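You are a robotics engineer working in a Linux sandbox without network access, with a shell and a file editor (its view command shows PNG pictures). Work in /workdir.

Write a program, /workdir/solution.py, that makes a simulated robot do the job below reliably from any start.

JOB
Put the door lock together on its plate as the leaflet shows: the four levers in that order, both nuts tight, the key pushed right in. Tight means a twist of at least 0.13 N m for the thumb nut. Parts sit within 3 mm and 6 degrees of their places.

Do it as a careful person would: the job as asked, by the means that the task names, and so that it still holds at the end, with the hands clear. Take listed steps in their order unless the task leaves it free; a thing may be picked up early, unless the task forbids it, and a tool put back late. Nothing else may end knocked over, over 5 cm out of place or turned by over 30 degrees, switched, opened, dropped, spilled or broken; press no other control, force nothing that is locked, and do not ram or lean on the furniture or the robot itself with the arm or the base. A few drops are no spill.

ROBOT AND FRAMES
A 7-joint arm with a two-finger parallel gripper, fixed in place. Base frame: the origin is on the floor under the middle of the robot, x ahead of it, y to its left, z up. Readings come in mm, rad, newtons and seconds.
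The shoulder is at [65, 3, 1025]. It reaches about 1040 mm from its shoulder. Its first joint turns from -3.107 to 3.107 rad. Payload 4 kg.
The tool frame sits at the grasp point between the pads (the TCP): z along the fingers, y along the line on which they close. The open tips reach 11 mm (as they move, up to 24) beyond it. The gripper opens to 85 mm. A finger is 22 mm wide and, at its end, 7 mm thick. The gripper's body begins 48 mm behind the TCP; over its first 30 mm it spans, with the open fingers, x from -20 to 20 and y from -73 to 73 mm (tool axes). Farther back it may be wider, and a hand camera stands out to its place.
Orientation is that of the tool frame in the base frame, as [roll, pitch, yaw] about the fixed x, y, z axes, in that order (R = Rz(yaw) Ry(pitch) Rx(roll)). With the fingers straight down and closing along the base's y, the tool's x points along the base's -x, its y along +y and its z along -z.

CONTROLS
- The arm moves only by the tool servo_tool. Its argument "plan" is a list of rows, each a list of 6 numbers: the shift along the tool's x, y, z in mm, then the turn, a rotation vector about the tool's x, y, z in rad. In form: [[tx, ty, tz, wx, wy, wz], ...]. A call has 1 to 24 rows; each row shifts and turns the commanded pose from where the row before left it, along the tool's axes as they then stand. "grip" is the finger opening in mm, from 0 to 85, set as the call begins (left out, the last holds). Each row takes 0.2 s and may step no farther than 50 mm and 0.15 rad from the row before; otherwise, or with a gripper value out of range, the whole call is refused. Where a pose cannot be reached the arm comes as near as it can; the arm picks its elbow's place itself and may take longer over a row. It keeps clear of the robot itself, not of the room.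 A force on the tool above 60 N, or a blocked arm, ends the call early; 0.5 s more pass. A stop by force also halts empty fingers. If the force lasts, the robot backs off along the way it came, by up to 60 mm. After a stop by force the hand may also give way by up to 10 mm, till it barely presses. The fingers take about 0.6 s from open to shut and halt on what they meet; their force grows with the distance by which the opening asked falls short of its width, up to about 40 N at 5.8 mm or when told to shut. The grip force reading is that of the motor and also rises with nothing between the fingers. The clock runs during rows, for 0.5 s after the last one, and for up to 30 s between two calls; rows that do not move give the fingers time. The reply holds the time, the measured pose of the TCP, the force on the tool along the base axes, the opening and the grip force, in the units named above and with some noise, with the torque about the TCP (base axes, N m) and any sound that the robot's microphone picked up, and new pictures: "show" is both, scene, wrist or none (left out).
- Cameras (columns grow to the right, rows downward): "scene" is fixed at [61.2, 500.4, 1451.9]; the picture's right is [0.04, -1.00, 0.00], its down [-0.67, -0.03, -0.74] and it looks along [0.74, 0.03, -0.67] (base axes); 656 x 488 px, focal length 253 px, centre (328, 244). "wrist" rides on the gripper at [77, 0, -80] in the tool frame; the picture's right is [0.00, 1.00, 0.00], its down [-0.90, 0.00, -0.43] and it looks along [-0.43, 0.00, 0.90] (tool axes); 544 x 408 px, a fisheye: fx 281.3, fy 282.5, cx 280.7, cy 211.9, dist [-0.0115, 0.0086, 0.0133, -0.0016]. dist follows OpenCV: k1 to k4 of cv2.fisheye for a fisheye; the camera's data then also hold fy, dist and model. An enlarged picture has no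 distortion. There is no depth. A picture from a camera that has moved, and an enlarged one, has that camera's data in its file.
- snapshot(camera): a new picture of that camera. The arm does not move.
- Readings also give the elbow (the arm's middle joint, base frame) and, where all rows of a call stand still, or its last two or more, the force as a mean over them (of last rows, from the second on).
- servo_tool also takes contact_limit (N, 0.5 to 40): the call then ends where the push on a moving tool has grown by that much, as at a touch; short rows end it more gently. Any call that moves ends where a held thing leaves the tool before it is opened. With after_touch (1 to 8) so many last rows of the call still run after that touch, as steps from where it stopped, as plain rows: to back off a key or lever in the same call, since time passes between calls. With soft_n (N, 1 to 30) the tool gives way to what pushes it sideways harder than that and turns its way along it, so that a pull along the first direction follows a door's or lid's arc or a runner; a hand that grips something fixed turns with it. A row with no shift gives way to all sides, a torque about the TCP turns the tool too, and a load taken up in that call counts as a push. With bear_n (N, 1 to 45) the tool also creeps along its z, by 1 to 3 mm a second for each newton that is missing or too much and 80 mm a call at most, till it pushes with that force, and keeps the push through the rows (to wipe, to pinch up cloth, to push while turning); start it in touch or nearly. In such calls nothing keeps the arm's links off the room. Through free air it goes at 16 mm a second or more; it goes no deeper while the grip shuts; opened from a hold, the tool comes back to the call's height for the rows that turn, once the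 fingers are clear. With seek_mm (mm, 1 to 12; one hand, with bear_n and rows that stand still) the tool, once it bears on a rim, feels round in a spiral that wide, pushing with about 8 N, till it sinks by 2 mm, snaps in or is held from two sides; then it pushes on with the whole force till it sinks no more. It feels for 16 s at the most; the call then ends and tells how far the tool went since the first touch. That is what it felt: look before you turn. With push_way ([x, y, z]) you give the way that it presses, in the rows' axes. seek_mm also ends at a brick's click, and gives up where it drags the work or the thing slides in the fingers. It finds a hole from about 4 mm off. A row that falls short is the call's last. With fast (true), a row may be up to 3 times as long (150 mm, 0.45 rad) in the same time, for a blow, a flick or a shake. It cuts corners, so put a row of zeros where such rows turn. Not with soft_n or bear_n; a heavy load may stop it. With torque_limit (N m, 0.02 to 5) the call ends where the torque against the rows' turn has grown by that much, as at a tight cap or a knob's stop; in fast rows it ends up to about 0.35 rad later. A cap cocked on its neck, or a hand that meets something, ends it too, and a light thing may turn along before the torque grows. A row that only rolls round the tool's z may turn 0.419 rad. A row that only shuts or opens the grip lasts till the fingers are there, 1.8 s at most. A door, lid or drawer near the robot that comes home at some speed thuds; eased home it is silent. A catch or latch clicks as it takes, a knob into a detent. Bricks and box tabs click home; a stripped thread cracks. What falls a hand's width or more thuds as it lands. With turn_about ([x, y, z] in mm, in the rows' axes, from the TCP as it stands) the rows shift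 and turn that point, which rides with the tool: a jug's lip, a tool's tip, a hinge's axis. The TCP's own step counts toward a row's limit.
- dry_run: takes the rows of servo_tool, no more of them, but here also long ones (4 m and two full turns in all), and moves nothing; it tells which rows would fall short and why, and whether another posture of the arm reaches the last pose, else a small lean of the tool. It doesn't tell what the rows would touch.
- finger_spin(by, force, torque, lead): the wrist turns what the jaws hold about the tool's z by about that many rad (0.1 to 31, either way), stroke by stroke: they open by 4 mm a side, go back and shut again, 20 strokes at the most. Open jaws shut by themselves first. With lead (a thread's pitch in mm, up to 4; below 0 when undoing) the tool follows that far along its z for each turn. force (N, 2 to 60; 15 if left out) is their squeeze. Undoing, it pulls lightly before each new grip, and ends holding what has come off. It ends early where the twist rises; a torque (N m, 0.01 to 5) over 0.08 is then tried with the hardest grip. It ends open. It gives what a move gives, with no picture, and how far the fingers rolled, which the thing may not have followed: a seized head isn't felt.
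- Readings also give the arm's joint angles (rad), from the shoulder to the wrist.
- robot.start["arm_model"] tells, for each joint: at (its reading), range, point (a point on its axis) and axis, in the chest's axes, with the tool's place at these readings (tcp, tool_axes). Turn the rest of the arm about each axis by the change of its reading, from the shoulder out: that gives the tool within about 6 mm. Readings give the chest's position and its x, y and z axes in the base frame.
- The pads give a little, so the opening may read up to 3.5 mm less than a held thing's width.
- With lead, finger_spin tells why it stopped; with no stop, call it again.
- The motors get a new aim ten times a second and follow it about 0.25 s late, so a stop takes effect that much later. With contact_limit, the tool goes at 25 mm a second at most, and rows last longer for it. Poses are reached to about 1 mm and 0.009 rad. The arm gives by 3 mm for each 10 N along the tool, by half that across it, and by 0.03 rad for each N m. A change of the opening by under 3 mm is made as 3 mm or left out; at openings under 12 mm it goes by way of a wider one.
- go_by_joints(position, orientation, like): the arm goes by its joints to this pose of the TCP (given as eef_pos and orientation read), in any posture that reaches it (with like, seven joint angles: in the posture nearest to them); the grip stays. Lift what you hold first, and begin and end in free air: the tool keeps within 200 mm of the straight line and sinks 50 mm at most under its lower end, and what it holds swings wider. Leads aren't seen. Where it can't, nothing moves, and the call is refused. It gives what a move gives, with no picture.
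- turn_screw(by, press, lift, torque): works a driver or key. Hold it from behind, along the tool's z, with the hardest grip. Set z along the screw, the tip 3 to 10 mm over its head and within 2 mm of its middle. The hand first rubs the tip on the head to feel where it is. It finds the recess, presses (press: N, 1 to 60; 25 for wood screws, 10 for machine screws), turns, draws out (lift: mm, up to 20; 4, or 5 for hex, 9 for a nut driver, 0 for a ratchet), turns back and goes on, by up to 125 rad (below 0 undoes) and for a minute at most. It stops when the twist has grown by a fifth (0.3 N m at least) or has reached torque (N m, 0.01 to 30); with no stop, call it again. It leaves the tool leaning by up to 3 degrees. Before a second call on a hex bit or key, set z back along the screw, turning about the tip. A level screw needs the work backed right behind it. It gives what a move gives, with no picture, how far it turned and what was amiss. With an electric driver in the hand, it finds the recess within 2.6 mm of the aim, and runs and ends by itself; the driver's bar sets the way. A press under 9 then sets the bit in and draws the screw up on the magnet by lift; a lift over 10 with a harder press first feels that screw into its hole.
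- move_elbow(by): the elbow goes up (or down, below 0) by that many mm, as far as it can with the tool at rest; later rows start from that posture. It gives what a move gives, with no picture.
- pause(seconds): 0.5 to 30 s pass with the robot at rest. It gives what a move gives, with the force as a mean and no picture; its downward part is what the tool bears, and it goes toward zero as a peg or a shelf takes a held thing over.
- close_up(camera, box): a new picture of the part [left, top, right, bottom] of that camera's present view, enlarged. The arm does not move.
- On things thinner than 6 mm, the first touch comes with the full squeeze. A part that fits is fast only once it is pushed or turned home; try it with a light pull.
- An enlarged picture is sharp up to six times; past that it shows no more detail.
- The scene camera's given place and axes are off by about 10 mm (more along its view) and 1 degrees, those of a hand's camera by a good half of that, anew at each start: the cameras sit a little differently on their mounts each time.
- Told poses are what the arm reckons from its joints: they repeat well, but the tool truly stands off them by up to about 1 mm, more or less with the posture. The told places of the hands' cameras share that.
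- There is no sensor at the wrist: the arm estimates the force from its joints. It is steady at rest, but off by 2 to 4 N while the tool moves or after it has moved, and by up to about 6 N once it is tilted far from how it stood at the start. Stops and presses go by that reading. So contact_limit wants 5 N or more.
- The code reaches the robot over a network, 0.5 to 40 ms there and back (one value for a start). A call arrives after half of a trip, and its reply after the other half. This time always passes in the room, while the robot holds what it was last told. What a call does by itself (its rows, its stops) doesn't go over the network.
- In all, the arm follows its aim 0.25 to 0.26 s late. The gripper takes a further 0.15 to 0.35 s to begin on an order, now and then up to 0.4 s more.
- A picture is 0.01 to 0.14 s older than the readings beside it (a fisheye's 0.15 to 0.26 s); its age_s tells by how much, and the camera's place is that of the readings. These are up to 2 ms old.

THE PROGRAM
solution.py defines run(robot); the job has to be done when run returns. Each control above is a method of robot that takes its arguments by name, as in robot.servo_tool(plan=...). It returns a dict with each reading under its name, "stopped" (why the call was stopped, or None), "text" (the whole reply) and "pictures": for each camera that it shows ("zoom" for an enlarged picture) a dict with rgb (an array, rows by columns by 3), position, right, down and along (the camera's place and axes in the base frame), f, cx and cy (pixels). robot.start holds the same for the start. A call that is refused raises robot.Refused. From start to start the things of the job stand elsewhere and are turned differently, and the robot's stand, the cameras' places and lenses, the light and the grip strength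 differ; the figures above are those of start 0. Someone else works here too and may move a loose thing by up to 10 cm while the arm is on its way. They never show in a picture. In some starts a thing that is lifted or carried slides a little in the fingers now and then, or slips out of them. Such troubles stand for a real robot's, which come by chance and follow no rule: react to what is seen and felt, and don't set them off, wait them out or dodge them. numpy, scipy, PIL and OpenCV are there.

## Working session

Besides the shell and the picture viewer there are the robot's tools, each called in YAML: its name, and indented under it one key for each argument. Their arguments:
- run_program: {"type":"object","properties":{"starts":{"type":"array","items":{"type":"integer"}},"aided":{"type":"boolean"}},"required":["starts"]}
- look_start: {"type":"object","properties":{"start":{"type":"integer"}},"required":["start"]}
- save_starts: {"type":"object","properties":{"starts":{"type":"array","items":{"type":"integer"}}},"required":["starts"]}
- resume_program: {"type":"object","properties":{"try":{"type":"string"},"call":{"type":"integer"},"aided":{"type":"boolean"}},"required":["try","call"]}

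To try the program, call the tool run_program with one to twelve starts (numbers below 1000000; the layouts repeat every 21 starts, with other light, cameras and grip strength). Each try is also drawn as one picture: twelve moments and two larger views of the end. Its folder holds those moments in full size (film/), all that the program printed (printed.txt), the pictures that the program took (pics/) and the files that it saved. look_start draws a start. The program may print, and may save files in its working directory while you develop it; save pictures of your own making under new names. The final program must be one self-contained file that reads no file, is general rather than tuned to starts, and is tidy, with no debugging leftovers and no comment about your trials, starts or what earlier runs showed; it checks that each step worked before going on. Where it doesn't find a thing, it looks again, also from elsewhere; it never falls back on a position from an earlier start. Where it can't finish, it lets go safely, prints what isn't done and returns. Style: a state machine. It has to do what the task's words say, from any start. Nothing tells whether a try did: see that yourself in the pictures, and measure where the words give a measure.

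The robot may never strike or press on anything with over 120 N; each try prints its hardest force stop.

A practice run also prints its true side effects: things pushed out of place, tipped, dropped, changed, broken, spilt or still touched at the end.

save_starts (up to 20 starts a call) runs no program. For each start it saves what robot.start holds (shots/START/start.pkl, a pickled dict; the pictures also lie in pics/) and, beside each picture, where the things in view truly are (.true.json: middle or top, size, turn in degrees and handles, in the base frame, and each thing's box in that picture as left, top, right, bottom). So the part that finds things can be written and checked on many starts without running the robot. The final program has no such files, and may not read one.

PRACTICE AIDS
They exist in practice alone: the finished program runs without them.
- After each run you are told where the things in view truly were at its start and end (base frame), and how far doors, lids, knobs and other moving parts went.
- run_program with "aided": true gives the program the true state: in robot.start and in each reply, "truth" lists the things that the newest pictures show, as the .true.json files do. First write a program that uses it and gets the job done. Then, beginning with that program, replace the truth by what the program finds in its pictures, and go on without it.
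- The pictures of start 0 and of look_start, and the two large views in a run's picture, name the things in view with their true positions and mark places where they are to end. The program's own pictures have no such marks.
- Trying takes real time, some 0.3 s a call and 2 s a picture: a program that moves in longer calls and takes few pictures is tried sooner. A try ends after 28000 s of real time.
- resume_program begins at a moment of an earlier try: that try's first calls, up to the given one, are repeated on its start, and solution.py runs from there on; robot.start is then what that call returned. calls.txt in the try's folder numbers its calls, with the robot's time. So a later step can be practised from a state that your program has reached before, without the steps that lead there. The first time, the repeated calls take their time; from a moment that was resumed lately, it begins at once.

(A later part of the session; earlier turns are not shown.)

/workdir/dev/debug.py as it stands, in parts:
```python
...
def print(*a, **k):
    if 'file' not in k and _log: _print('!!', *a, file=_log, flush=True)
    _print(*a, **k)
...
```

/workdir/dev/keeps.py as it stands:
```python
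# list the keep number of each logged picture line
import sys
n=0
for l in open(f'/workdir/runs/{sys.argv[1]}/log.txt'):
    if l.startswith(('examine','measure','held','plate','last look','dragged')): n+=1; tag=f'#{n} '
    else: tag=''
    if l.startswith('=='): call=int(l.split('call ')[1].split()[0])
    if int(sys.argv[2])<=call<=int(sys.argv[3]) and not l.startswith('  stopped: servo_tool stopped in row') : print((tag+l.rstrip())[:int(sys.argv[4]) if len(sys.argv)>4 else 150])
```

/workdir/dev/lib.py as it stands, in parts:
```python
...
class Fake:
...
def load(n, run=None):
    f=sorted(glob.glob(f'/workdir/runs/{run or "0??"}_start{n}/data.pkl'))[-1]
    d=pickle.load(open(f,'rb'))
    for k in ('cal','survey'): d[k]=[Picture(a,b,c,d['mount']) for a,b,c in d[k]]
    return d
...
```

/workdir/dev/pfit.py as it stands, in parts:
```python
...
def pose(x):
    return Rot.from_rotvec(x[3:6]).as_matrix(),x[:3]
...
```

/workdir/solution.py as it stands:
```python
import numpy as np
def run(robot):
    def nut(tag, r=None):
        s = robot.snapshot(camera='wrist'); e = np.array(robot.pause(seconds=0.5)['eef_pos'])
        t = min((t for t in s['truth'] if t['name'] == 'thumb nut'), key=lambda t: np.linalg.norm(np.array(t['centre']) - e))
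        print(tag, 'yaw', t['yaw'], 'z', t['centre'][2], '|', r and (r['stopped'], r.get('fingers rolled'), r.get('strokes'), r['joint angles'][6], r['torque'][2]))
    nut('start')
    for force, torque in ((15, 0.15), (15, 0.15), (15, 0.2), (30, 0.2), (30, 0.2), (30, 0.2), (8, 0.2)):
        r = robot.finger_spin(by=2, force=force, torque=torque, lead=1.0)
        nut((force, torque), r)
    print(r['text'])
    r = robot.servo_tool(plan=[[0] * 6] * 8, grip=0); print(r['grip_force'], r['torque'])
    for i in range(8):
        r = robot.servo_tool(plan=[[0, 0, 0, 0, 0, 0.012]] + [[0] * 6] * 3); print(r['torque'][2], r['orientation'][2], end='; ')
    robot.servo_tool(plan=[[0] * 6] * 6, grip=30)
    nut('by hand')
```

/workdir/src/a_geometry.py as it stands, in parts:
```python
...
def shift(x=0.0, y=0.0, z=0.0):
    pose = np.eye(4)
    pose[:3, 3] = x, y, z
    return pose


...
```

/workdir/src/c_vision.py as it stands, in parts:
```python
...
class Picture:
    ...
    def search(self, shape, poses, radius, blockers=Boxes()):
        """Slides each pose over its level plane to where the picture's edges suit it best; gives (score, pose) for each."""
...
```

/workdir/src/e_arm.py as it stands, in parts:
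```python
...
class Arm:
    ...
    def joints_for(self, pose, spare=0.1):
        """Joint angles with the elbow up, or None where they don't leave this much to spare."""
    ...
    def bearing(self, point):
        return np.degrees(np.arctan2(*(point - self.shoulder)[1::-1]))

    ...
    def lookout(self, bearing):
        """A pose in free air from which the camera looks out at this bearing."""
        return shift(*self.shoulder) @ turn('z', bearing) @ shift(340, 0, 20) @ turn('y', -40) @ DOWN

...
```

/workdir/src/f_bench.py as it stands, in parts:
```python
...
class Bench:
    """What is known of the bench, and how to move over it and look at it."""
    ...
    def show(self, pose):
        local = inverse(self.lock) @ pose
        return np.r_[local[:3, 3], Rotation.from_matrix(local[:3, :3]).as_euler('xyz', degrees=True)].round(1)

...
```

resume_program:
  try: "034_start17"
  call: 497
  aided: true

```text
start 17: the program ran to its end; ended at 1314 s after 35 calls; force stops 0; side effects: none; picture: runs/035_start17/film.png
truly, at the start (base frame, mm): lock bolt middle [337.0, 319.0, 753.0], turned 155.0 degrees; brass lever middle [354.0, 522.0, 749.0], turned -42.0 degrees; blued lever middle [240.0, 403.0, 747.0], turned -37.0 degrees; copper lever middle [380.0, 571.0, 749.0], turned -45.0 degrees; black lever middle [309.0, 473.0, 749.0], turned -44.0 degrees; spacer sleeve middle [319.0, 259.0, 751.0], turned -146.0 degrees; spacer sleeve middle [534.0, 274.0, 751.0], turned -137.0 degrees; lock cover middle [680.0, 264.0, 752.0], turned -55.0 degrees; door key middle [592.0, 133.0, 775.0], turned -45.0 degrees; thumb nut middle [398.0, 185.0, 748.0], turned -92.0 degrees; thumb nut middle [465.0, 177.0, 748.0], turned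 -48.0 degrees; leaflet middle [602.0, 517.0, 995.0], turned -45.0 degrees
truly, at the end (base frame, mm): lock bolt middle [485.0, 382.0, 769.0], turned -45.0 degrees; spacer sleeve middle [488.0, 341.0, 774.0], turned -69.0 degrees; lock cover middle [467.0, 382.0, 776.0], turned -46.0 degrees; thumb nut middle [426.0, 403.0, 796.0], turned 8.0 degrees; thumb nut middle [465.0, 177.0, 748.0], turned -48.0 degrees; leaflet middle [602.0, 517.0, 995.0], turned -45.0 degrees; knurled nut middle [81.0, 555.0, 749.0], turned 135.0 degrees; knurled nut middle [42.0, 516.0, 749.0], turned 135.0 degrees; teal drawer middle [776.0, 151.0, 784.0], turned -45.0 degrees
start yaw 11.0 z 796.0 | None
(15, 0.15) yaw 11.0 z 796.0 | ('the twist at the wrist rose to the torque asked for', 0.035, 2, -0.401, 0.06)
(15, 0.15) yaw 11.0 z 796.0 | ('the twist at the wrist rose to the torque asked for', 0.035, 2, -0.45, 0.0)
(15, 0.2) yaw 10.0 z 796.0 | (None, 2.007, 2, -2.082, -0.03)
(30, 0.2) yaw 9.0 z 796.0 | ('the twist at the wrist rose to the torque asked for', 1.257, 4, -1.698, 0.13)
(30, 0.2) yaw 9.0 z 796.0 | ('the twist at the wrist rose to the torque asked for', 0.035, 2, -1.785, -0.03)
(30, 0.2) yaw 8.0 z 796.0 | (None, 2.007, 4, -2.573, 0.07)
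(8, 0.2) yaw 8.0 z 796.0 | ('the twist at the wrist rose to the torque asked for', 0.768, 3, -1.693, 0.09)
time: 1296.8
eef_pos: [425.8, 403.0, 815.9]
orientation: [-3.138, 0.005, -1.084]
contact_force: [1.3, 3.4, 1.4]
mean force: [1.25, 3.36, 1.42]
torque: [-0.3, 0.25, 0.09]
grip_width: 29.5
grip_force: 0.1
joint angles: [1.009, 0.796, 0.312, 1.471, -0.286, 0.915, -1.693]
elbow: [226.1, 253.1, 1318.1]
chest position: [-0.1, 0.2, 1024.8]
chest axes: [[1.0, 0.0, 0.0], [0.0, 1.0, 0.0], [0.0, 0.0, 1.0]]
fingers rolled: 0.768
strokes: 3
stopped: the twist at the wrist rose to the torque asked for
29.6 [-0.37, 0.28, 0.09]
0.24 -1.091; 0.23 -1.105; 0.27 -1.112; 0.27 -1.127; 0.23 -1.141; 0.29 -1.15; 0.23 -1.164; 0.1 -1.18; by hand yaw 8.0 z 796.0 | None
```

```bash
cd /workdir && python3 dev/keeps.py 034_start13 40 100 160 | grep -v "examine\|^plate" | head -24; python3 dev/keeps.py 034_start6 290 320 160 | grep "held\|==\|grasp \|gripped"; python3 dev/keeps.py 034_start2 544 552 160;  python3 - <<'EOF'
exec(open('/workdir/dev/lib.py').read())
for n in (0,1,5,7,9,10):
    a=Arm(Fake(n)); b=a.bearing(a.pose[:3,3]); print(n,a.shoulder,round(b),[a.joints_for(a.lookout(b)@shift(z=z),-.3).round(2) for z in (0,60)], a.limits[:,1] if n==0 else '')
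for n in ('544_PRESS','549_ALIGN','551_RECOVER'):
    for f in glob.glob(f'/workdir/runs/034_start2/state_{n}.pkl'):
        s=pickle.load(open(f,'rb')); b=Bench(None); b.lock=s['lock']; print(n,b.show(s['pose']),b.show(s['pose']@s['carried'][1]))
EOF
```

```text
== LOCATE bolt t=75 call 58 cpu 11
#22 measure bolt 0.87 [ -75.  -199.6  -23.    -1.9   -0.3  166.6] [(0.3, 0.05), (-0.3, 0.5)] T:ok d=[0.8 1.9 1.4] tilt=1/0 yaw+0
plan 1.1 False
== PICK bolt t=92 call 66 cpu 12
grasp [ 64.    0.   24.6 180.    0.  180. ] 20.8 32.8
#23 last look 0.46 [-5.51 -5.47  0.05  0.    0.   -0.  ]
at grasp [-0.21  0.1   0.08  0.    0.   -0.  ] [-0.3, -1.2, -0.1]
gripped 21.2 31.9 [-0.6, -0.8, -1.1]
== ALIGN bolt t=121 call 78 cpu 12
#24 held 0.42 [-0.97  0.11 -4.48 -0.25 18.2  -1.83] T:OFF d=[-22.8  23.5  10.6] tilt=18/0 yaw+2
!! align: the bolt cannot be made out in the fingers
== RECOVER bolt t=133 call 83 cpu 17
== ALIGN bolt t=139 call 84 cpu 17
#25 held 0.37 [-0.31  0.19 -4.04 -0.18 17.   -1.71] T:OFF d=[-23.5  24.    9.7] tilt=17/0 yaw+2
!! align: the bolt cannot be made out in the fingers
== RECOVER bolt t=143 call 88 cpu 22
== SET_DOWN bolt t=149 call 89 cpu 22
#26 held 0.38 [-0.2   0.15 -4.18 -0.2  17.07 -1.74] T:OFF d=[-23.6  24.   10. ] tilt=17/0 yaw+2
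spot [-120.    67.8  -23.     0.     0.   -90. ] 0 [-120.    67.8  -22.5    0.     0.   -90. ]
== LOCATE bolt t=169 call 95 cpu 27
#27 measure bolt 0.45 [-119.1  -15.8  -22.1    8.6    0.1   90.4] [(0.3, 0.05), (-0.3, 0.5)] T:OFF d=[35.  33.9  1.8] tilt=8/0 yaw-179
!! locate: the bolt is no longer in its place
== ALIGN left sleeve t=546 call 297 cpu 26
#58 held 1.13 [ 0.3  -0.18 -0.62  0.04  0.35 -0.03] T:ok d=[ 0.5 -1.   0.9] tilt=0/0 yaw+0
#60 held 1.14 [-0.22  0.09  0.2  -0.11 -0.26  0.07] T:ok d=[ 1.  -0.9  0.8] tilt=0/1 yaw+0
#62 held 1.11 [ 0.15 -0.09 -0.02 -0.03  0.46  0.01] T:ok d=[ 1.5 -1.1  0.8] tilt=0/0 yaw+0
#64 held 1.14 [-0.17  0.09  0.1  -0.07 -0.3   0.04] T:ok d=[-0.3 -0.7  1. ] tilt=0/1 yaw+0
== RECOVER left sleeve t=589 call 315 cpu 27
== ALIGN left sleeve t=590 call 316 cpu 27
#66 held 1.11 [ 0.17 -0.08 -0.16 -0.    0.21 -0.01] T:ok d=[ 1.1 -0.8  0.4] tilt=0/1 yaw+0
#68 held 1.12 [-0.15  0.07  0.12 -0.1  -0.34  0.07] T:ok d=[ 0.6 -0.6  0.6] tilt=0/1 yaw+0
== PRESS key t=1430 call 544 cpu 36
#88 held 0.9 [-0.7   0.12 -1.97 -0.36  1.64 -0.09] T:ok d=[-0.6  0.1  2.6] tilt=1/1 yaw+0
press False (np.float64(1.4504273082933117), np.float64(2.0775477174473735)) [-2.1, -1.8, 12.1]
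!! press: the key does not go right in
== RECOVER key t=1436 call 548 cpu 39
== ALIGN key t=1441 call 549 cpu 39
!! align: the arm fell short
== RECOVER key t=1445 call 551 cpu 39
== SET_DOWN key t=1445 call 552 cpu 39
#89 held 0.98 [ 0.09 -0.5   2.49 -0.16 -1.15 -0.25] T:ok d=[0.3 0.  0.7] tilt=1/2 yaw+0
spot [  0.  -76.6 -23.    0.    0.    0. ] 0 [  0.  -76.6 -22.5   0.    0.   -0. ]
0 [  60.1    0.  1024.6] -1 [array([-0.03, -0.34,  0.  ,  2.37,  0.  ,  0.41, -0.  ]), array([-0.03, -0.14,  0.  ,  2.42,  0.  ,  0.16, -0.  ])] [3.05 2.2  3.05 2.53 3.05 2.04 3.05]
1 [  59.9    0.  1024.8] 40 [array([ 0.7 , -0.34,  0.  ,  2.37,  0.  ,  0.41, -0.  ]), array([ 0.7 , -0.14,  0.  ,  2.42,  0.  ,  0.16, -0.  ])] 
5 [  59.9    0.1 1024.7] -69 [array([-1.2 , -0.34,  0.  ,  2.37,  0.  ,  0.41, -0.  ]), array([-1.2 , -0.14,  0.  ,  2.42,  0.  ,  0.16, -0.  ])] 
7 [  60.2    0.2 1024.7] 69 [array([ 1.2 , -0.34,  0.  ,  2.37,  0.  ,  0.41, -0.  ]), array([ 1.2 , -0.14,  0.  ,  2.42,  0.  ,  0.16, -0.  ])] 
9 [  60.    -0.2 1024.6] 26 [array([ 0.45, -0.34,  0.  ,  2.37,  0.  ,  0.41, -0.  ]), array([ 0.45, -0.14,  0.  ,  2.42,  0.  ,  0.16, -0.  ])] 
10 [  60.     0.  1024.6] 32 [array([ 0.55, -0.34,  0.  ,  2.37,  0.  ,  0.41, -0.  ]), array([ 0.55, -0.14,  0.  ,  2.42,  0.  ,  0.16, -0.  ])] 
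544_PRESS [ -1.4 -11.6  74.8 179.7  -0.3   0. ] [ -0.7 -11.9   4.2   0.    0.1  -0.4]
549_ALIGN [ -0.8 -12.9  75.9 179.1  -0.5   0.8] [  0.8 -14.3   7.3  -0.9  -1.7   0.5]
551_RECOVER [  -0.5  -10.   118.4 -179.5    1.3    0.4] [-1.  -9.8 49.8  0.5  0.1  0.1]
```

```bash
cd /workdir && grep -c UNWIND runs/034_start*/log.txt; grep -h -B1 UNWIND runs/034_start{1,2}/log.txt | cut -c1-120; grep -h "^last look" runs/03[24]*/log.txt | python3 -c "
import sys,re
R=[]
for l in sys.stdin:
    v=[float(x) for x in re.search(r'\[(.*?)\]',l).group(1).split()]; R.append((float(l.split()[2]),round((v[0]**2+v[1]**2)**.5,1)))
R.sort(); print(len(R),R[:22]); print(sorted(R,key=lambda r:-r[1])[:14])"
cat src/[a-z]_*.py > solution.py; cat >> solution.py <<'EOF'
def run(robot):
    arm = Arm(robot); print(robot.start['joint angles'], robot.start['eef_pos'], robot.start['orientation'])
    goal = arm.lookout(arm.bearing(arm.pose[:3, 3]))
    for like in (arm.joints_for(goal).tolist(),):
        try:
            r = robot.go_by_joints(position=goal[:3, 3].tolist(), orientation=Rotation.from_matrix(goal[:3, :3]).as_euler('xyz').tolist(), like=like)
            print('ok', r['joint angles'])
        except robot.Refused as e:
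            print('refused', e)
EOF
```

```text
runs/034_start1/log.txt:1
runs/034_start13/log.txt:1
runs/034_start17/log.txt:1
runs/034_start2/log.txt:1
runs/034_start5/log.txt:0
runs/034_start6/log.txt:1
== CALIBRATE bolt t=11 call 5 cpu 4
UNWIND [0.686, -0.344, -0.005, 2.375, -0.012, 0.407, 0.019]
--
== CALIBRATE bolt t=9 call 5 cpu 4
UNWIND [1.339, -0.344, 0.024, 2.377, -0.007, 0.405, 0.019]
119 [(0.0, 6.2), (0.13, 8.1), (0.26, 3.9), (0.46, 7.8), (0.6, 0.3), (0.64, 0.9), (0.65, 1.4), (0.68, 0.6), (0.69, 0.4), (0.69, 0.7), (0.76, 0.4), (0.76, 0.8), (0.77, 0.2), (0.8, 0.1), (0.8, 0.5), (0.83, 0.6), (0.83, 0.9), (0.84, 0.6), (0.86, 0.5), (0.88, 0.7), (0.89, 0.1), (0.92, 0.1)]
[(0.13, 8.1), (0.46, 7.8), (0.0, 6.2), (0.26, 3.9), (0.65, 1.4), (1.13, 1.4), (1.06, 1.3), (1.13, 1.2), (1.08, 1.1), (1.08, 1.0), (1.09, 1.0), (1.09, 1.0), (1.13, 1.0), (0.64, 0.9)]
```

run_program:
  starts: [5]
  aided: true

```text
start 5: the program ran to its end; ended at 0 s after 1 calls; force stops 0; side effects: none; picture: runs/036_start5/film.png
truly, at the start (base frame, mm): lock bolt middle [562.0, -307.0, 746.0], turned -54.0 degrees; brass lever middle [548.0, -377.0, 749.0], turned -135.0 degrees; blued lever middle [401.0, -306.0, 746.0], turned -139.0 degrees; copper lever middle [592.0, -428.0, 749.0], turned -141.0 degrees; black lever middle [480.0, -335.0, 749.0], turned -132.0 degrees; spacer sleeve middle [288.0, -472.0, 751.0], turned -35.0 degrees; spacer sleeve middle [538.0, -527.0, 751.0], turned -158.0 degrees; lock cover middle [291.0, -674.0, 752.0], turned 120.0 degrees; door key middle [168.0, -628.0, 775.0], turned -135.0 degrees; thumb nut middle [237.0, -460.0, 748.0], turned 53.0 degrees; thumb nut middle [269.0, -509.0, 748.0], turned -169.0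 degrees; leaflet middle [553.0, -638.0, 995.0], turned -135.0 degrees
truly, at the end (base frame, mm): lock bolt middle [562.0, -307.0, 746.0], turned -54.0 degrees; brass lever middle [548.0, -377.0, 749.0], turned -135.0 degrees; blued lever middle [401.0, -306.0, 746.0], turned -139.0 degrees; copper lever middle [592.0, -428.0, 749.0], turned -141.0 degrees; black lever middle [480.0, -335.0, 749.0], turned -132.0 degrees; spacer sleeve middle [288.0, -472.0, 751.0], turned -35.0 degrees; spacer sleeve middle [538.0, -527.0, 751.0], turned -158.0 degrees; lock cover middle [291.0, -674.0, 752.0], turned 120.0 degrees; door key middle [168.0, -628.0, 775.0], turned -135.0 degrees; thumb nut middle [237.0, -460.0, 748.0], turned 53.0 degrees; thumb nut middle [269.0, -509.0, 748.0], turned -169.0 degrees; leaflet middle [553.0, -638.0, 995.0], turned -135.0 degrees
[-0.935, 0.298, 0.374, 1.4, -0.108, 1.463, -1.834] [218.1, -405.1, 1082.4] [3.141, 0.0, 3.141]
refused it found no way there; nothing moved
```

```bash
cd /workdir && wc -l src/*.py dev/debug.py && cat src/a_geometry.py src/b_models.py
```

```text
  176 src/a_geometry.py
  199 src/b_models.py
  293 src/c_vision.py
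  130 src/d_parts.py
  146 src/e_arm.py
  173 src/f_bench.py
  482 src/g_job.py
   63 dev/debug.py
 1662 total
"""Assembles the lever door lock on its plate, as its leaflet shows.

The hand camera does the measuring.  The program finds the plate, calibrates the camera's mount on it and
then runs a state machine over the leaflet's steps: find the part, pick it up, measure it in the fingers,
line it up, put it in, check it.  Lengths are in mm and poses are 4 x 4 matrices in the base frame.
The lock's frame has its origin on top of the steel plate, x toward the bolt's head and y toward the pins.
"""
import collections
import contextlib
import enum
import itertools

import cv2
import numpy as np
from scipy.spatial.transform import Rotation

UP = np.array([0.0, 0.0, 1.0])


# ------------------------------------------------------------------------------------------ geometry

def shift(x=0.0, y=0.0, z=0.0):
    pose = np.eye(4)
    pose[:3, 3] = x, y, z
    return pose


def turn(axis, degrees):
    pose = np.eye(4)
    c, s = np.cos(np.radians(degrees)), np.sin(np.radians(degrees))
    i, j = {'x': (1, 2), 'y': (2, 0), 'z': (0, 1)}[axis]
    pose[i, i], pose[i, j], pose[j, i], pose[j, j] = c, -s, s, c
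    return pose


def twist(steps):
    """Poses from rows of a shift and a rotation vector."""
    steps = np.asarray(steps, float)
    poses = np.zeros(steps.shape[:-1] + (4, 4))
    poses[..., :3, :3] = Rotation.from_rotvec(steps[..., 3:]).as_matrix()
    poses[..., :3, 3] = steps[..., :3]
    poses[..., 3, 3] = 1
    return poses


def untwist(pose):
    return np.r_[pose[:3, 3], Rotation.from_matrix(pose[:3, :3]).as_rotvec()]


def inverse(pose):
    out = np.eye(4)
    out[:3, :3] = pose[:3, :3].T
    out[:3, 3] = -pose[:3, :3].T @ pose[:3, 3]
    return out


def carry(pose, points):
    return points @ np.swapaxes(pose[..., :3, :3], -1, -2) + (pose[:3, 3] if pose.ndim == 2 else pose[:, None, :3, 3])


def raised(pose, height):
    return shift(z=height) @ pose


def unit(vectors):
    return vectors / np.maximum(np.linalg.norm(vectors, axis=-1, keepdims=True), 1e-9)


def wrap(degrees):
    return (degrees + 180) % 360 - 180


def angle_between(a, b):
    return np.degrees(np.arccos(np.clip(unit(a) @ unit(b), -1, 1)))


def swing(a, b):
    """The shortest turn that takes direction a to direction b."""
    return twist(np.r_[0, 0, 0, unit(np.cross(a, b)) * np.radians(angle_between(a, b))])


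def heading(pose):
    return np.degrees(np.arctan2(pose[1, 0], pose[0, 0]))


DOWN = turn('x', 180)


def swivel(tool):
    """The heading that a tool would have if it were set upright."""
    return heading(swing(tool[:3, 2], -UP) @ tool)


def line(start, goal, step, way_round=0.0):
    """Tool poses on the straight way; of the turns that lead to the goal it makes the one nearest to way_round."""
    leans = [untwist(swing(-UP, pose[:3, 2])) for pose in (start, goal)]
    angle = way_round + wrap(swivel(goal) - swivel(start) - way_round)
    count = int(np.ceil(max(np.linalg.norm(goal[:3, 3] - start[:3, 3]) / step, 1,
                            (np.linalg.norm(leans[1] - leans[0]) + np.radians(abs(angle))) / 0.13)))
    return [shift(*(start[:3, 3] * (1 - t) + goal[:3, 3] * t)) @ twist(leans[0] * (1 - t) + leans[1] * t)
            @ turn('z', swivel(start) + angle * t) @ DOWN for t in np.arange(1, count + 1) / count]


class Boxes:
    """A set of oriented boxes."""

    def __init__(self, centres=(), halves=(), axes=()):
        self.centres = np.reshape(centres, (-1, 3)).astype(float)
        self.halves = np.reshape(halves, (-1, 3)).astype(float)
        self.axes = np.reshape(axes, (-1, 3, 3)).astype(float)

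    @staticmethod
    def of(*spans):
        """From rows of x from, x to, y from, y to, z from, z to."""
        spans = np.reshape(spans, (-1, 3, 2))
        return Boxes(spans.mean(2), np.abs(np.diff(spans, axis=2)) / 2, [np.eye(3)] * len(spans))

    @staticmethod
    def post(x, y, radius, bottom, top):
        """An upright cylinder, as an octagon."""
        slab = Boxes.of((-radius, radius, -0.41 * radius, 0.41 * radius, bottom, top))
        return sum((slab.at(shift(x, y) @ turn('z', a)) for a in (0, 45, 90, 135)), Boxes())

    def __add__(self, other):
        return Boxes(np.r_[self.centres, other.centres], np.r_[self.halves, other.halves], np.r_[self.axes, other.axes])

    def at(self, pose):
        return Boxes(carry(pose, self.centres), self.halves, pose[:3, :3] @ self.axes)

    def part(self, which):
        return Boxes(self.centres[which], self.halves[which], self.axes[which])

    def grown(self, by):
        return Boxes(self.centres, np.maximum(self.halves + by, 0.01), self.axes)

    def corners(self):
        signs = np.array(list(itertools.product((-1, 1), repeat=3)))
        return (self.centres[:, None] + (signs * self.halves[:, None]) @ self.axes.swapaxes(1, 2)).reshape(-1, 3)

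    def gap(self, other, enough=25.0):
        """A lower bound of the distance to the other boxes; below zero where they overlap."""
        if not len(self.centres) or not len(other.centres):
            return enough
        offset = np.einsum('ijk,jkl->ijl', self.centres[:, None] - other.centres, other.axes)
        rough = np.linalg.norm(np.maximum(np.abs(offset) - other.halves, 0), axis=2)
        i, j = np.nonzero(rough - np.linalg.norm(self.halves, axis=1)[:, None] < enough)
        if not len(i):
            return enough
        mine, theirs = self.axes[i].swapaxes(1, 2), other.axes[j].swapaxes(1, 2)
        ways = unit(np.concatenate([mine, theirs, np.cross(mine[:, :, None], theirs[:, None]).reshape(-1, 9, 3)], 1))
        gaps = (np.abs(ways @ (self.centres[i] - other.centres[j])[..., None])
                - np.abs(ways @ self.axes[i]) @ self.halves[i][..., None]
                - np.abs(ways @ other.axes[j]) @ other.halves[j][..., None])[..., 0]
        gaps[np.linalg.norm(ways, axis=2) < 0.5] = -np.inf
        return min(enough, gaps.max(1).min())

    @property
    def tops(self):
        return self.centres[:, 2] + (np.abs(self.axes[:, 2]) * self.halves).sum(1)

    def floors(self, points):
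        """The top of the highest level box under each point."""
        offset = np.einsum('ijk,jkl->ijl', points[:, None] - self.centres, self.axes)
        under = (np.abs(offset[..., :2]) < self.halves[:, :2]).all(2) & (self.tops < points[:, 2:] + 1)
        return np.where(under, self.tops, -1e6).max(1)

    def hide(self, eye, points):
        """Which points lie behind a box, seen from the eye."""
        start = np.einsum('jk,jkl->jl', eye - self.centres, self.axes)
        way = np.einsum('ik,jkl->ijl', points - eye, self.axes)
        way[np.abs(way) < 1e-9] = 1e-9
        a, b = (-self.halves - start) / way, (self.halves - start) / way
        enter, leave = np.minimum(a, b).max(2), np.maximum(a, b).min(2)
        return ((enter < leave) & (enter < 1) & (leave > 0)).any(1)


# -------------------------------------------------------------------------------- shapes of the things

def arc(x, y, radius, start=0, stop=360):
    angles = np.radians(np.linspace(start, stop, max(3, int(abs(stop - start) / 15)) + 1))
    return np.c_[x + radius * np.cos(angles), y + radius * np.sin(angles)]


def circle(x, y, radius):
    return arc(x, y, radius)[:-1]


def slot(left, right, radius):
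    return np.r_[arc(right, 0, radius, -90, 90), arc(left, 0, radius, 90, 270)]


def rounded(left, right, half, radius):
    x, y = (right - radius, left + radius), half - radius
    return np.r_[arc(x[0], y, radius, 0, 90), arc(x[1], y, radius, 90, 180),
                 arc(x[1], -y, radius, 180, 270), arc(x[0], -y, radius, 270, 360)]


def along(outline, spacing):
    """Evenly spaced points of a closed outline, and its direction at each."""
    outline = np.asarray(outline, float)
    sides = np.roll(outline, -1, 0) - outline
    ends = np.r_[0, np.cumsum(np.linalg.norm(sides, axis=1))]
    count = max(12, int(ends[-1] / spacing))
    places = (np.arange(count) + 0.5) * ends[-1] / count
    i = np.searchsorted(ends, places) - 1
    return outline[i] + unit(sides[i]) * (places - ends[i])[:, None], unit(sides[i])


class Shape:
    """The edges of a thing, for finding its pose in pictures; boxes enclose it, and solid ones hide its far edges."""

    def __init__(self, boxes, solid=None):
        self.boxes, self.solid = boxes, boxes if solid is None else solid
        self.points, self.tangents, self.faces, self.sides = (np.zeros((0, 3)) for _ in range(4))
        self.heights, self.bores, self.rods = np.zeros(0), np.zeros(0), []

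    def rim(self, outline, z, other_z, hole=False, spacing=1.5, pose=np.eye(4), keep=None):
        """The edge at height z of a wall that follows a counter-clockwise outline and ends at other_z."""
        flat, way = along(outline, spacing)
        if keep:
            flat, way = flat[keep(*flat.T)], way[keep(*flat.T)]
        count, rotation = len(flat), pose[:3, :3].T
        side = np.c_[way[:, 1], -way[:, 0], np.zeros(count)] * (-1 if hole else 1)
        self.points = np.r_[self.points, carry(pose, np.c_[flat, np.full(count, z)])]
        self.tangents = np.r_[self.tangents, np.c_[way, np.zeros(count)] @ rotation]
        self.faces = np.r_[self.faces, np.tile(UP * np.sign(z - other_z), (count, 1)) @ rotation]
        self.sides = np.r_[self.sides, side @ rotation]
        self.heights = np.r_[self.heights, np.full(count, abs(z - other_z))]
        self.bores = np.r_[self.bores, np.full(count, np.ptp(flat, axis=0).min() if hole else 1e6)]
        return self

    def wall(self, outline, bottom, top, **options):
        return self.rim(outline, top, bottom, **options).rim(outline, bottom, top, **options)

    def rod(self, x, y, radius, bottom, top, spacing=1.5):
        """An upright cylinder, whose outline depends on where it is seen from."""
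        self.rods.append((np.array([x, y]), radius, np.arange(bottom + spacing / 2, top, spacing)))
        return self

    def edges(self, eye):
        """Points, directions and outward normals of the edges that show from the eye, and which are outlines."""
        view = unit(eye - self.points)
        face, side = (view * self.faces).sum(1), (view * self.sides).sum(1)
        through = (side > 0) & (self.heights * (1 - face ** 2) < self.bores * side * -face)
        outline = np.where(face > 0, side * self.heights < 0.1, through & (side * self.heights >= 0.1))
        crease = (face > 0.1) & (side * self.heights > 0.9)
        shown = outline | crease
        outward = np.where((face > 0)[:, None], self.sides, self.faces)
        out = [(self.points[shown], self.tangents[shown], outward[shown], outline[shown])]
        for centre, radius, heights in self.rods:
            toward = eye[:2] - centre
            if np.linalg.norm(toward) < max(2 * radius, 0.2 * abs(eye[2] - heights.mean())):
                continue
            middle, spread = np.arctan2(toward[1], toward[0]), np.arccos(radius / np.linalg.norm(toward))
            for angle in (middle - spread, middle + spread):
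                normals = np.tile([np.cos(angle), np.sin(angle), 0], (len(heights), 1))
                points = np.c_[centre + radius * normals[:, :2], heights]
                out.append((points, np.tile(UP, (len(heights), 1)), normals, np.ones(len(heights), bool)))
        return [np.concatenate(column) for column in zip(*out)]


BENCH = -23.0
BENCH_TOP = ((-261, 450), (-224, 131))
PINS = ((-34.0, 12.5, 3.0, 1.8), (14.0, 12.5, 2.5, 1.25))
STUDS = ((-44.0, -14.0), (44.0, -14.0))
BUSH = (0.0, -12.0)
PIN_TOP, STUD_TOP = 20.7, 34.3
KEY_BLOCK = (265.0, -85.0, -20.0)


def plate_shape():
    boxes = Boxes.of((-88, 88, -50.5, 50.5, BENCH, -2.5), (-70, 58, -34, 34, -2.5, 0)) + Boxes.post(*BUSH, 6.2, 0, 5.3)
    shape = Shape(boxes).wall([(-69.9, -33.7), (57.8, -33.7), (57.8, 33.7), (-69.9, 33.7)], -2.5, 0, spacing=2.5)
    shape.rim(circle(*BUSH, 6.15), 5.3, 0).rim(circle(*BUSH, 3.8), 5.3, 0, hole=True)
    for x, y, radius, tip, top in [pin + (PIN_TOP,) for pin in PINS] + [stud + (3, 1.95, STUD_TOP) for stud in STUDS]:
        shape.rim(circle(x, y, tip), top, top - 30).rod(x, y, radius, 2, top - 3, 3)
        shape.boxes = shape.solid = shape.boxes + Boxes.of((x - radius, x + radius, y - radius, y + radius, 0, top))
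    for x, y in itertools.product((-80, 80), (-42, 42)):
        shape.rim(circle(x, y, 3), -1.9, -2.5)
    return shape


def lever_outlines(belly, gate):
    outer = [(-10, 4), (-10, -4), (-5, -10.5), (20, -10.5), (28, -10.5 - belly), (40, -10.5 - belly), (48, -10.5),
             (65, -10.5), (65, 10.5), (-5, 10.5)]
    return [np.array(outer), circle(0, 0, 3.7), slot(gate, gate + 10, 3.5)]


def lever_shape(belly, gate):
    outer, hole, gate = lever_outlines(belly, gate)
    shape = Shape(Boxes.of((-5, 65, -10.5, 10.5, 0, 3), (-10, -5, -6, 6, 0, 3), (25, 43, -10.5 - belly, -10.5, 0, 3)), Boxes())
    return shape.wall(outer, 0, 3).wall(hole, 0, 3, hole=True, spacing=1).wall(gate, 0, 3, hole=True, spacing=1)


def bolt_shape():
    boxes = Boxes.of((-12.8, 72, -10.4, 10.4, 0, 4), (72, 108.4, -10.4, 10.4, 0, 13))
    shape, outer = Shape(boxes, boxes.part([1])), rounded(-12.8, 108.4, 10.3, 1.5)
    shape.rim(outer, 0, 4).rim(outer, 3.9, 0, keep=lambda x, y: x < 71).rim(rounded(72.3, 107.8, 10.1, 1.5), 12.6, 4)
    for outline in (slot(-3, 3, 3.7), slot(45, 51, 3.3)):
        shape.wall(outline, 0, 3.9, hole=True, spacing=1)
    return shape


def cover_shape():
    shape = Shape(Boxes.of((-57, 57, -29, 29, 0, 25)))
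    shape.rim(rounded(-57, 57, 29, 3), 25, 0, spacing=2.5)
    shape.rim(rounded(-57, 57, 29, 1), 0, 25, spacing=2.5, keep=lambda x, y: (x < 55) | (y < 0))
    keyhole = np.r_[arc(*BUSH, 4.2, -57, 237), arc(0, -20.7, 2.3, 180, 360)]
    for outline in [circle(*stud, 3.6) for stud in STUDS] + [keyhole]:
        shape.rim(outline, 25, 24.9, hole=True, spacing=0.7)
    for trim in (-0.45, 0.45):
        shape.rim(rounded(-54 - trim, 54 + trim, 26 + trim, 3 + trim), 25.3, 25.25, spacing=4)
    return shape


def sleeve_shape():
    shape = Shape(Boxes.post(0, 0, 7, 0, 22)).wall(circle(0, 0, 6.9), 0, 22, spacing=1).rod(0, 0, 6.9, 0, 22, 1)
    return shape.wall(circle(0, 0, 3.4), 0, 22, hole=True, spacing=0.7)


def nut_shape():
    body = Boxes.post(0, 0, 9.55, 0, 13.5)
    shape = Shape(body + Boxes.of((-3, 3, -3, 3, 13.5, 16)), body)
    return shape.wall(circle(0, 0, 9.55), 1, 13.1, spacing=1).rod(0, 0, 9.45, 1, 13.1, 1)


def key_shape():
    bow, bit = shift(z=54) @ turn('x', 90), turn('z', 90) @ turn('x', 90)
    shape = Shape(Boxes.of((-13, 13, -1.7, 1.7, 41, 67), (-3.3, 3.3, -3.3, 3.3, 0, 41), (-1.5, 1.5, -10, 0, 7, 17.5)),
                  Boxes.of((-9, 9, -2.2, 2.2, 44, 52)) + Boxes.post(0, 0, 5.1, 39.5, 42) + Boxes.post(0, 0, 3.4, 1, 40))
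    shape.wall(circle(0, 0, 13), -1.7, 1.7, pose=bow, spacing=1, keep=lambda x, y: y > -11.5)
    shape.wall(circle(0, 3, 4.3), -1.7, 1.7, pose=bow, hole=True, spacing=1)
    shape.wall([(-9.9, 7), (-3.4, 7), (-3.4, 17.5), (-9.9, 17.5)], -1.5, 1.5, pose=bit, spacing=0.7, keep=lambda x, y: x < -3.5)
    return shape.wall(circle(0, 0, 5), 40, 42, spacing=1).rim(circle(0, 0, 2.5), 0, 5, spacing=0.7).rod(0, 0, 3.3, 1, 38, 1)


def furniture():
    """What stands round the plate, in the lock's frame: bench, sill, leaflets, racks, key block and dresser."""
    rails = [(x - 4, x + 4, -139, 90, BENCH, BENCH + 8) for x in (-205, -155)]
    rails += [(x - 4, x + 4, -149, -108, BENCH, BENCH + 8) for x in (-33, 39)]
    floors = [(-209, -151, -139, 90, BENCH, BENCH + 1.5), (-37, 43, -149, -108, BENCH, BENCH + 1.5)]
    fixed = [(-900, 1200, -228, 140, BENCH - 40, BENCH - 0.7), (-280, 1200, 134, 400, BENCH, 87), (-280, 1200, 118, 400, 68, 87)]
    others = [(243, 287, -108, -64, BENCH, BENCH + 30), (325, 700, -79, 79, BENCH, BENCH + 90)]
    leaflets = Boxes.of((-220, 900, 0, 60, 0, 330)).at(shift(0, 122, 87) @ turn('x', -24))
    return Boxes.of(*rails, *floors, *fixed, *others) + leaflets


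def finger_reach(opening):
    """How far the fingertips stand beyond the TCP."""
    return np.sqrt(57.1 ** 2 - (opening / 2 - 6.2) ** 2) - 33.1


def fingers(opening, least=None):
    """The fingers at this opening, or all the room that they sweep down to the least opening."""
    least = opening if least is None else least
    inner, outer, tip, root = least / 2, opening / 2, finger_reach(least), finger_reach(opening)
    one = Boxes.of((-11, 11, inner, outer + 7, root - 38, tip), (-8, 8, outer + 7, outer + 13, root - 42, tip - 7),
                   (-19.5, 19.5, inner, outer + 31, root - 58, tip - 39),
                   (-20, 20, 6 + inner / 2, 54 + outer / 2, -62, root - 58), (-20, 20, 0, 66 + outer / 4, -97, -62))
    return one + one.at(turn('z', 180))


def padded_hand(opening, least, sideways, ahead=0.0):
    """The hand with some air round it: a little at the fingertips and more farther back."""
    both = fingers(opening, least)
    return (both.part([0, 1, 5, 6]).grown((sideways, sideways, ahead)) + both.part([2, 3, 4, 7, 8, 9]).grown(3)
            + WRIST.grown(4 + 2 * sideways))


WRIST = (Boxes.of((-19, 19, -25, 25, -65, -51), (-57, -30, -18, 18, -125, -87), (38, 101, -13, 13, -128, -86),
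                  (38, 82, -50, 50, -177, -142), (-48, 48, -60, 60, -360, -255)) + Boxes.post(0, 0, 39, -260, -103))
SHUT_HAND = padded_hand(0, 0, 0.5, -1.5)
PLATE = plate_shape()
```

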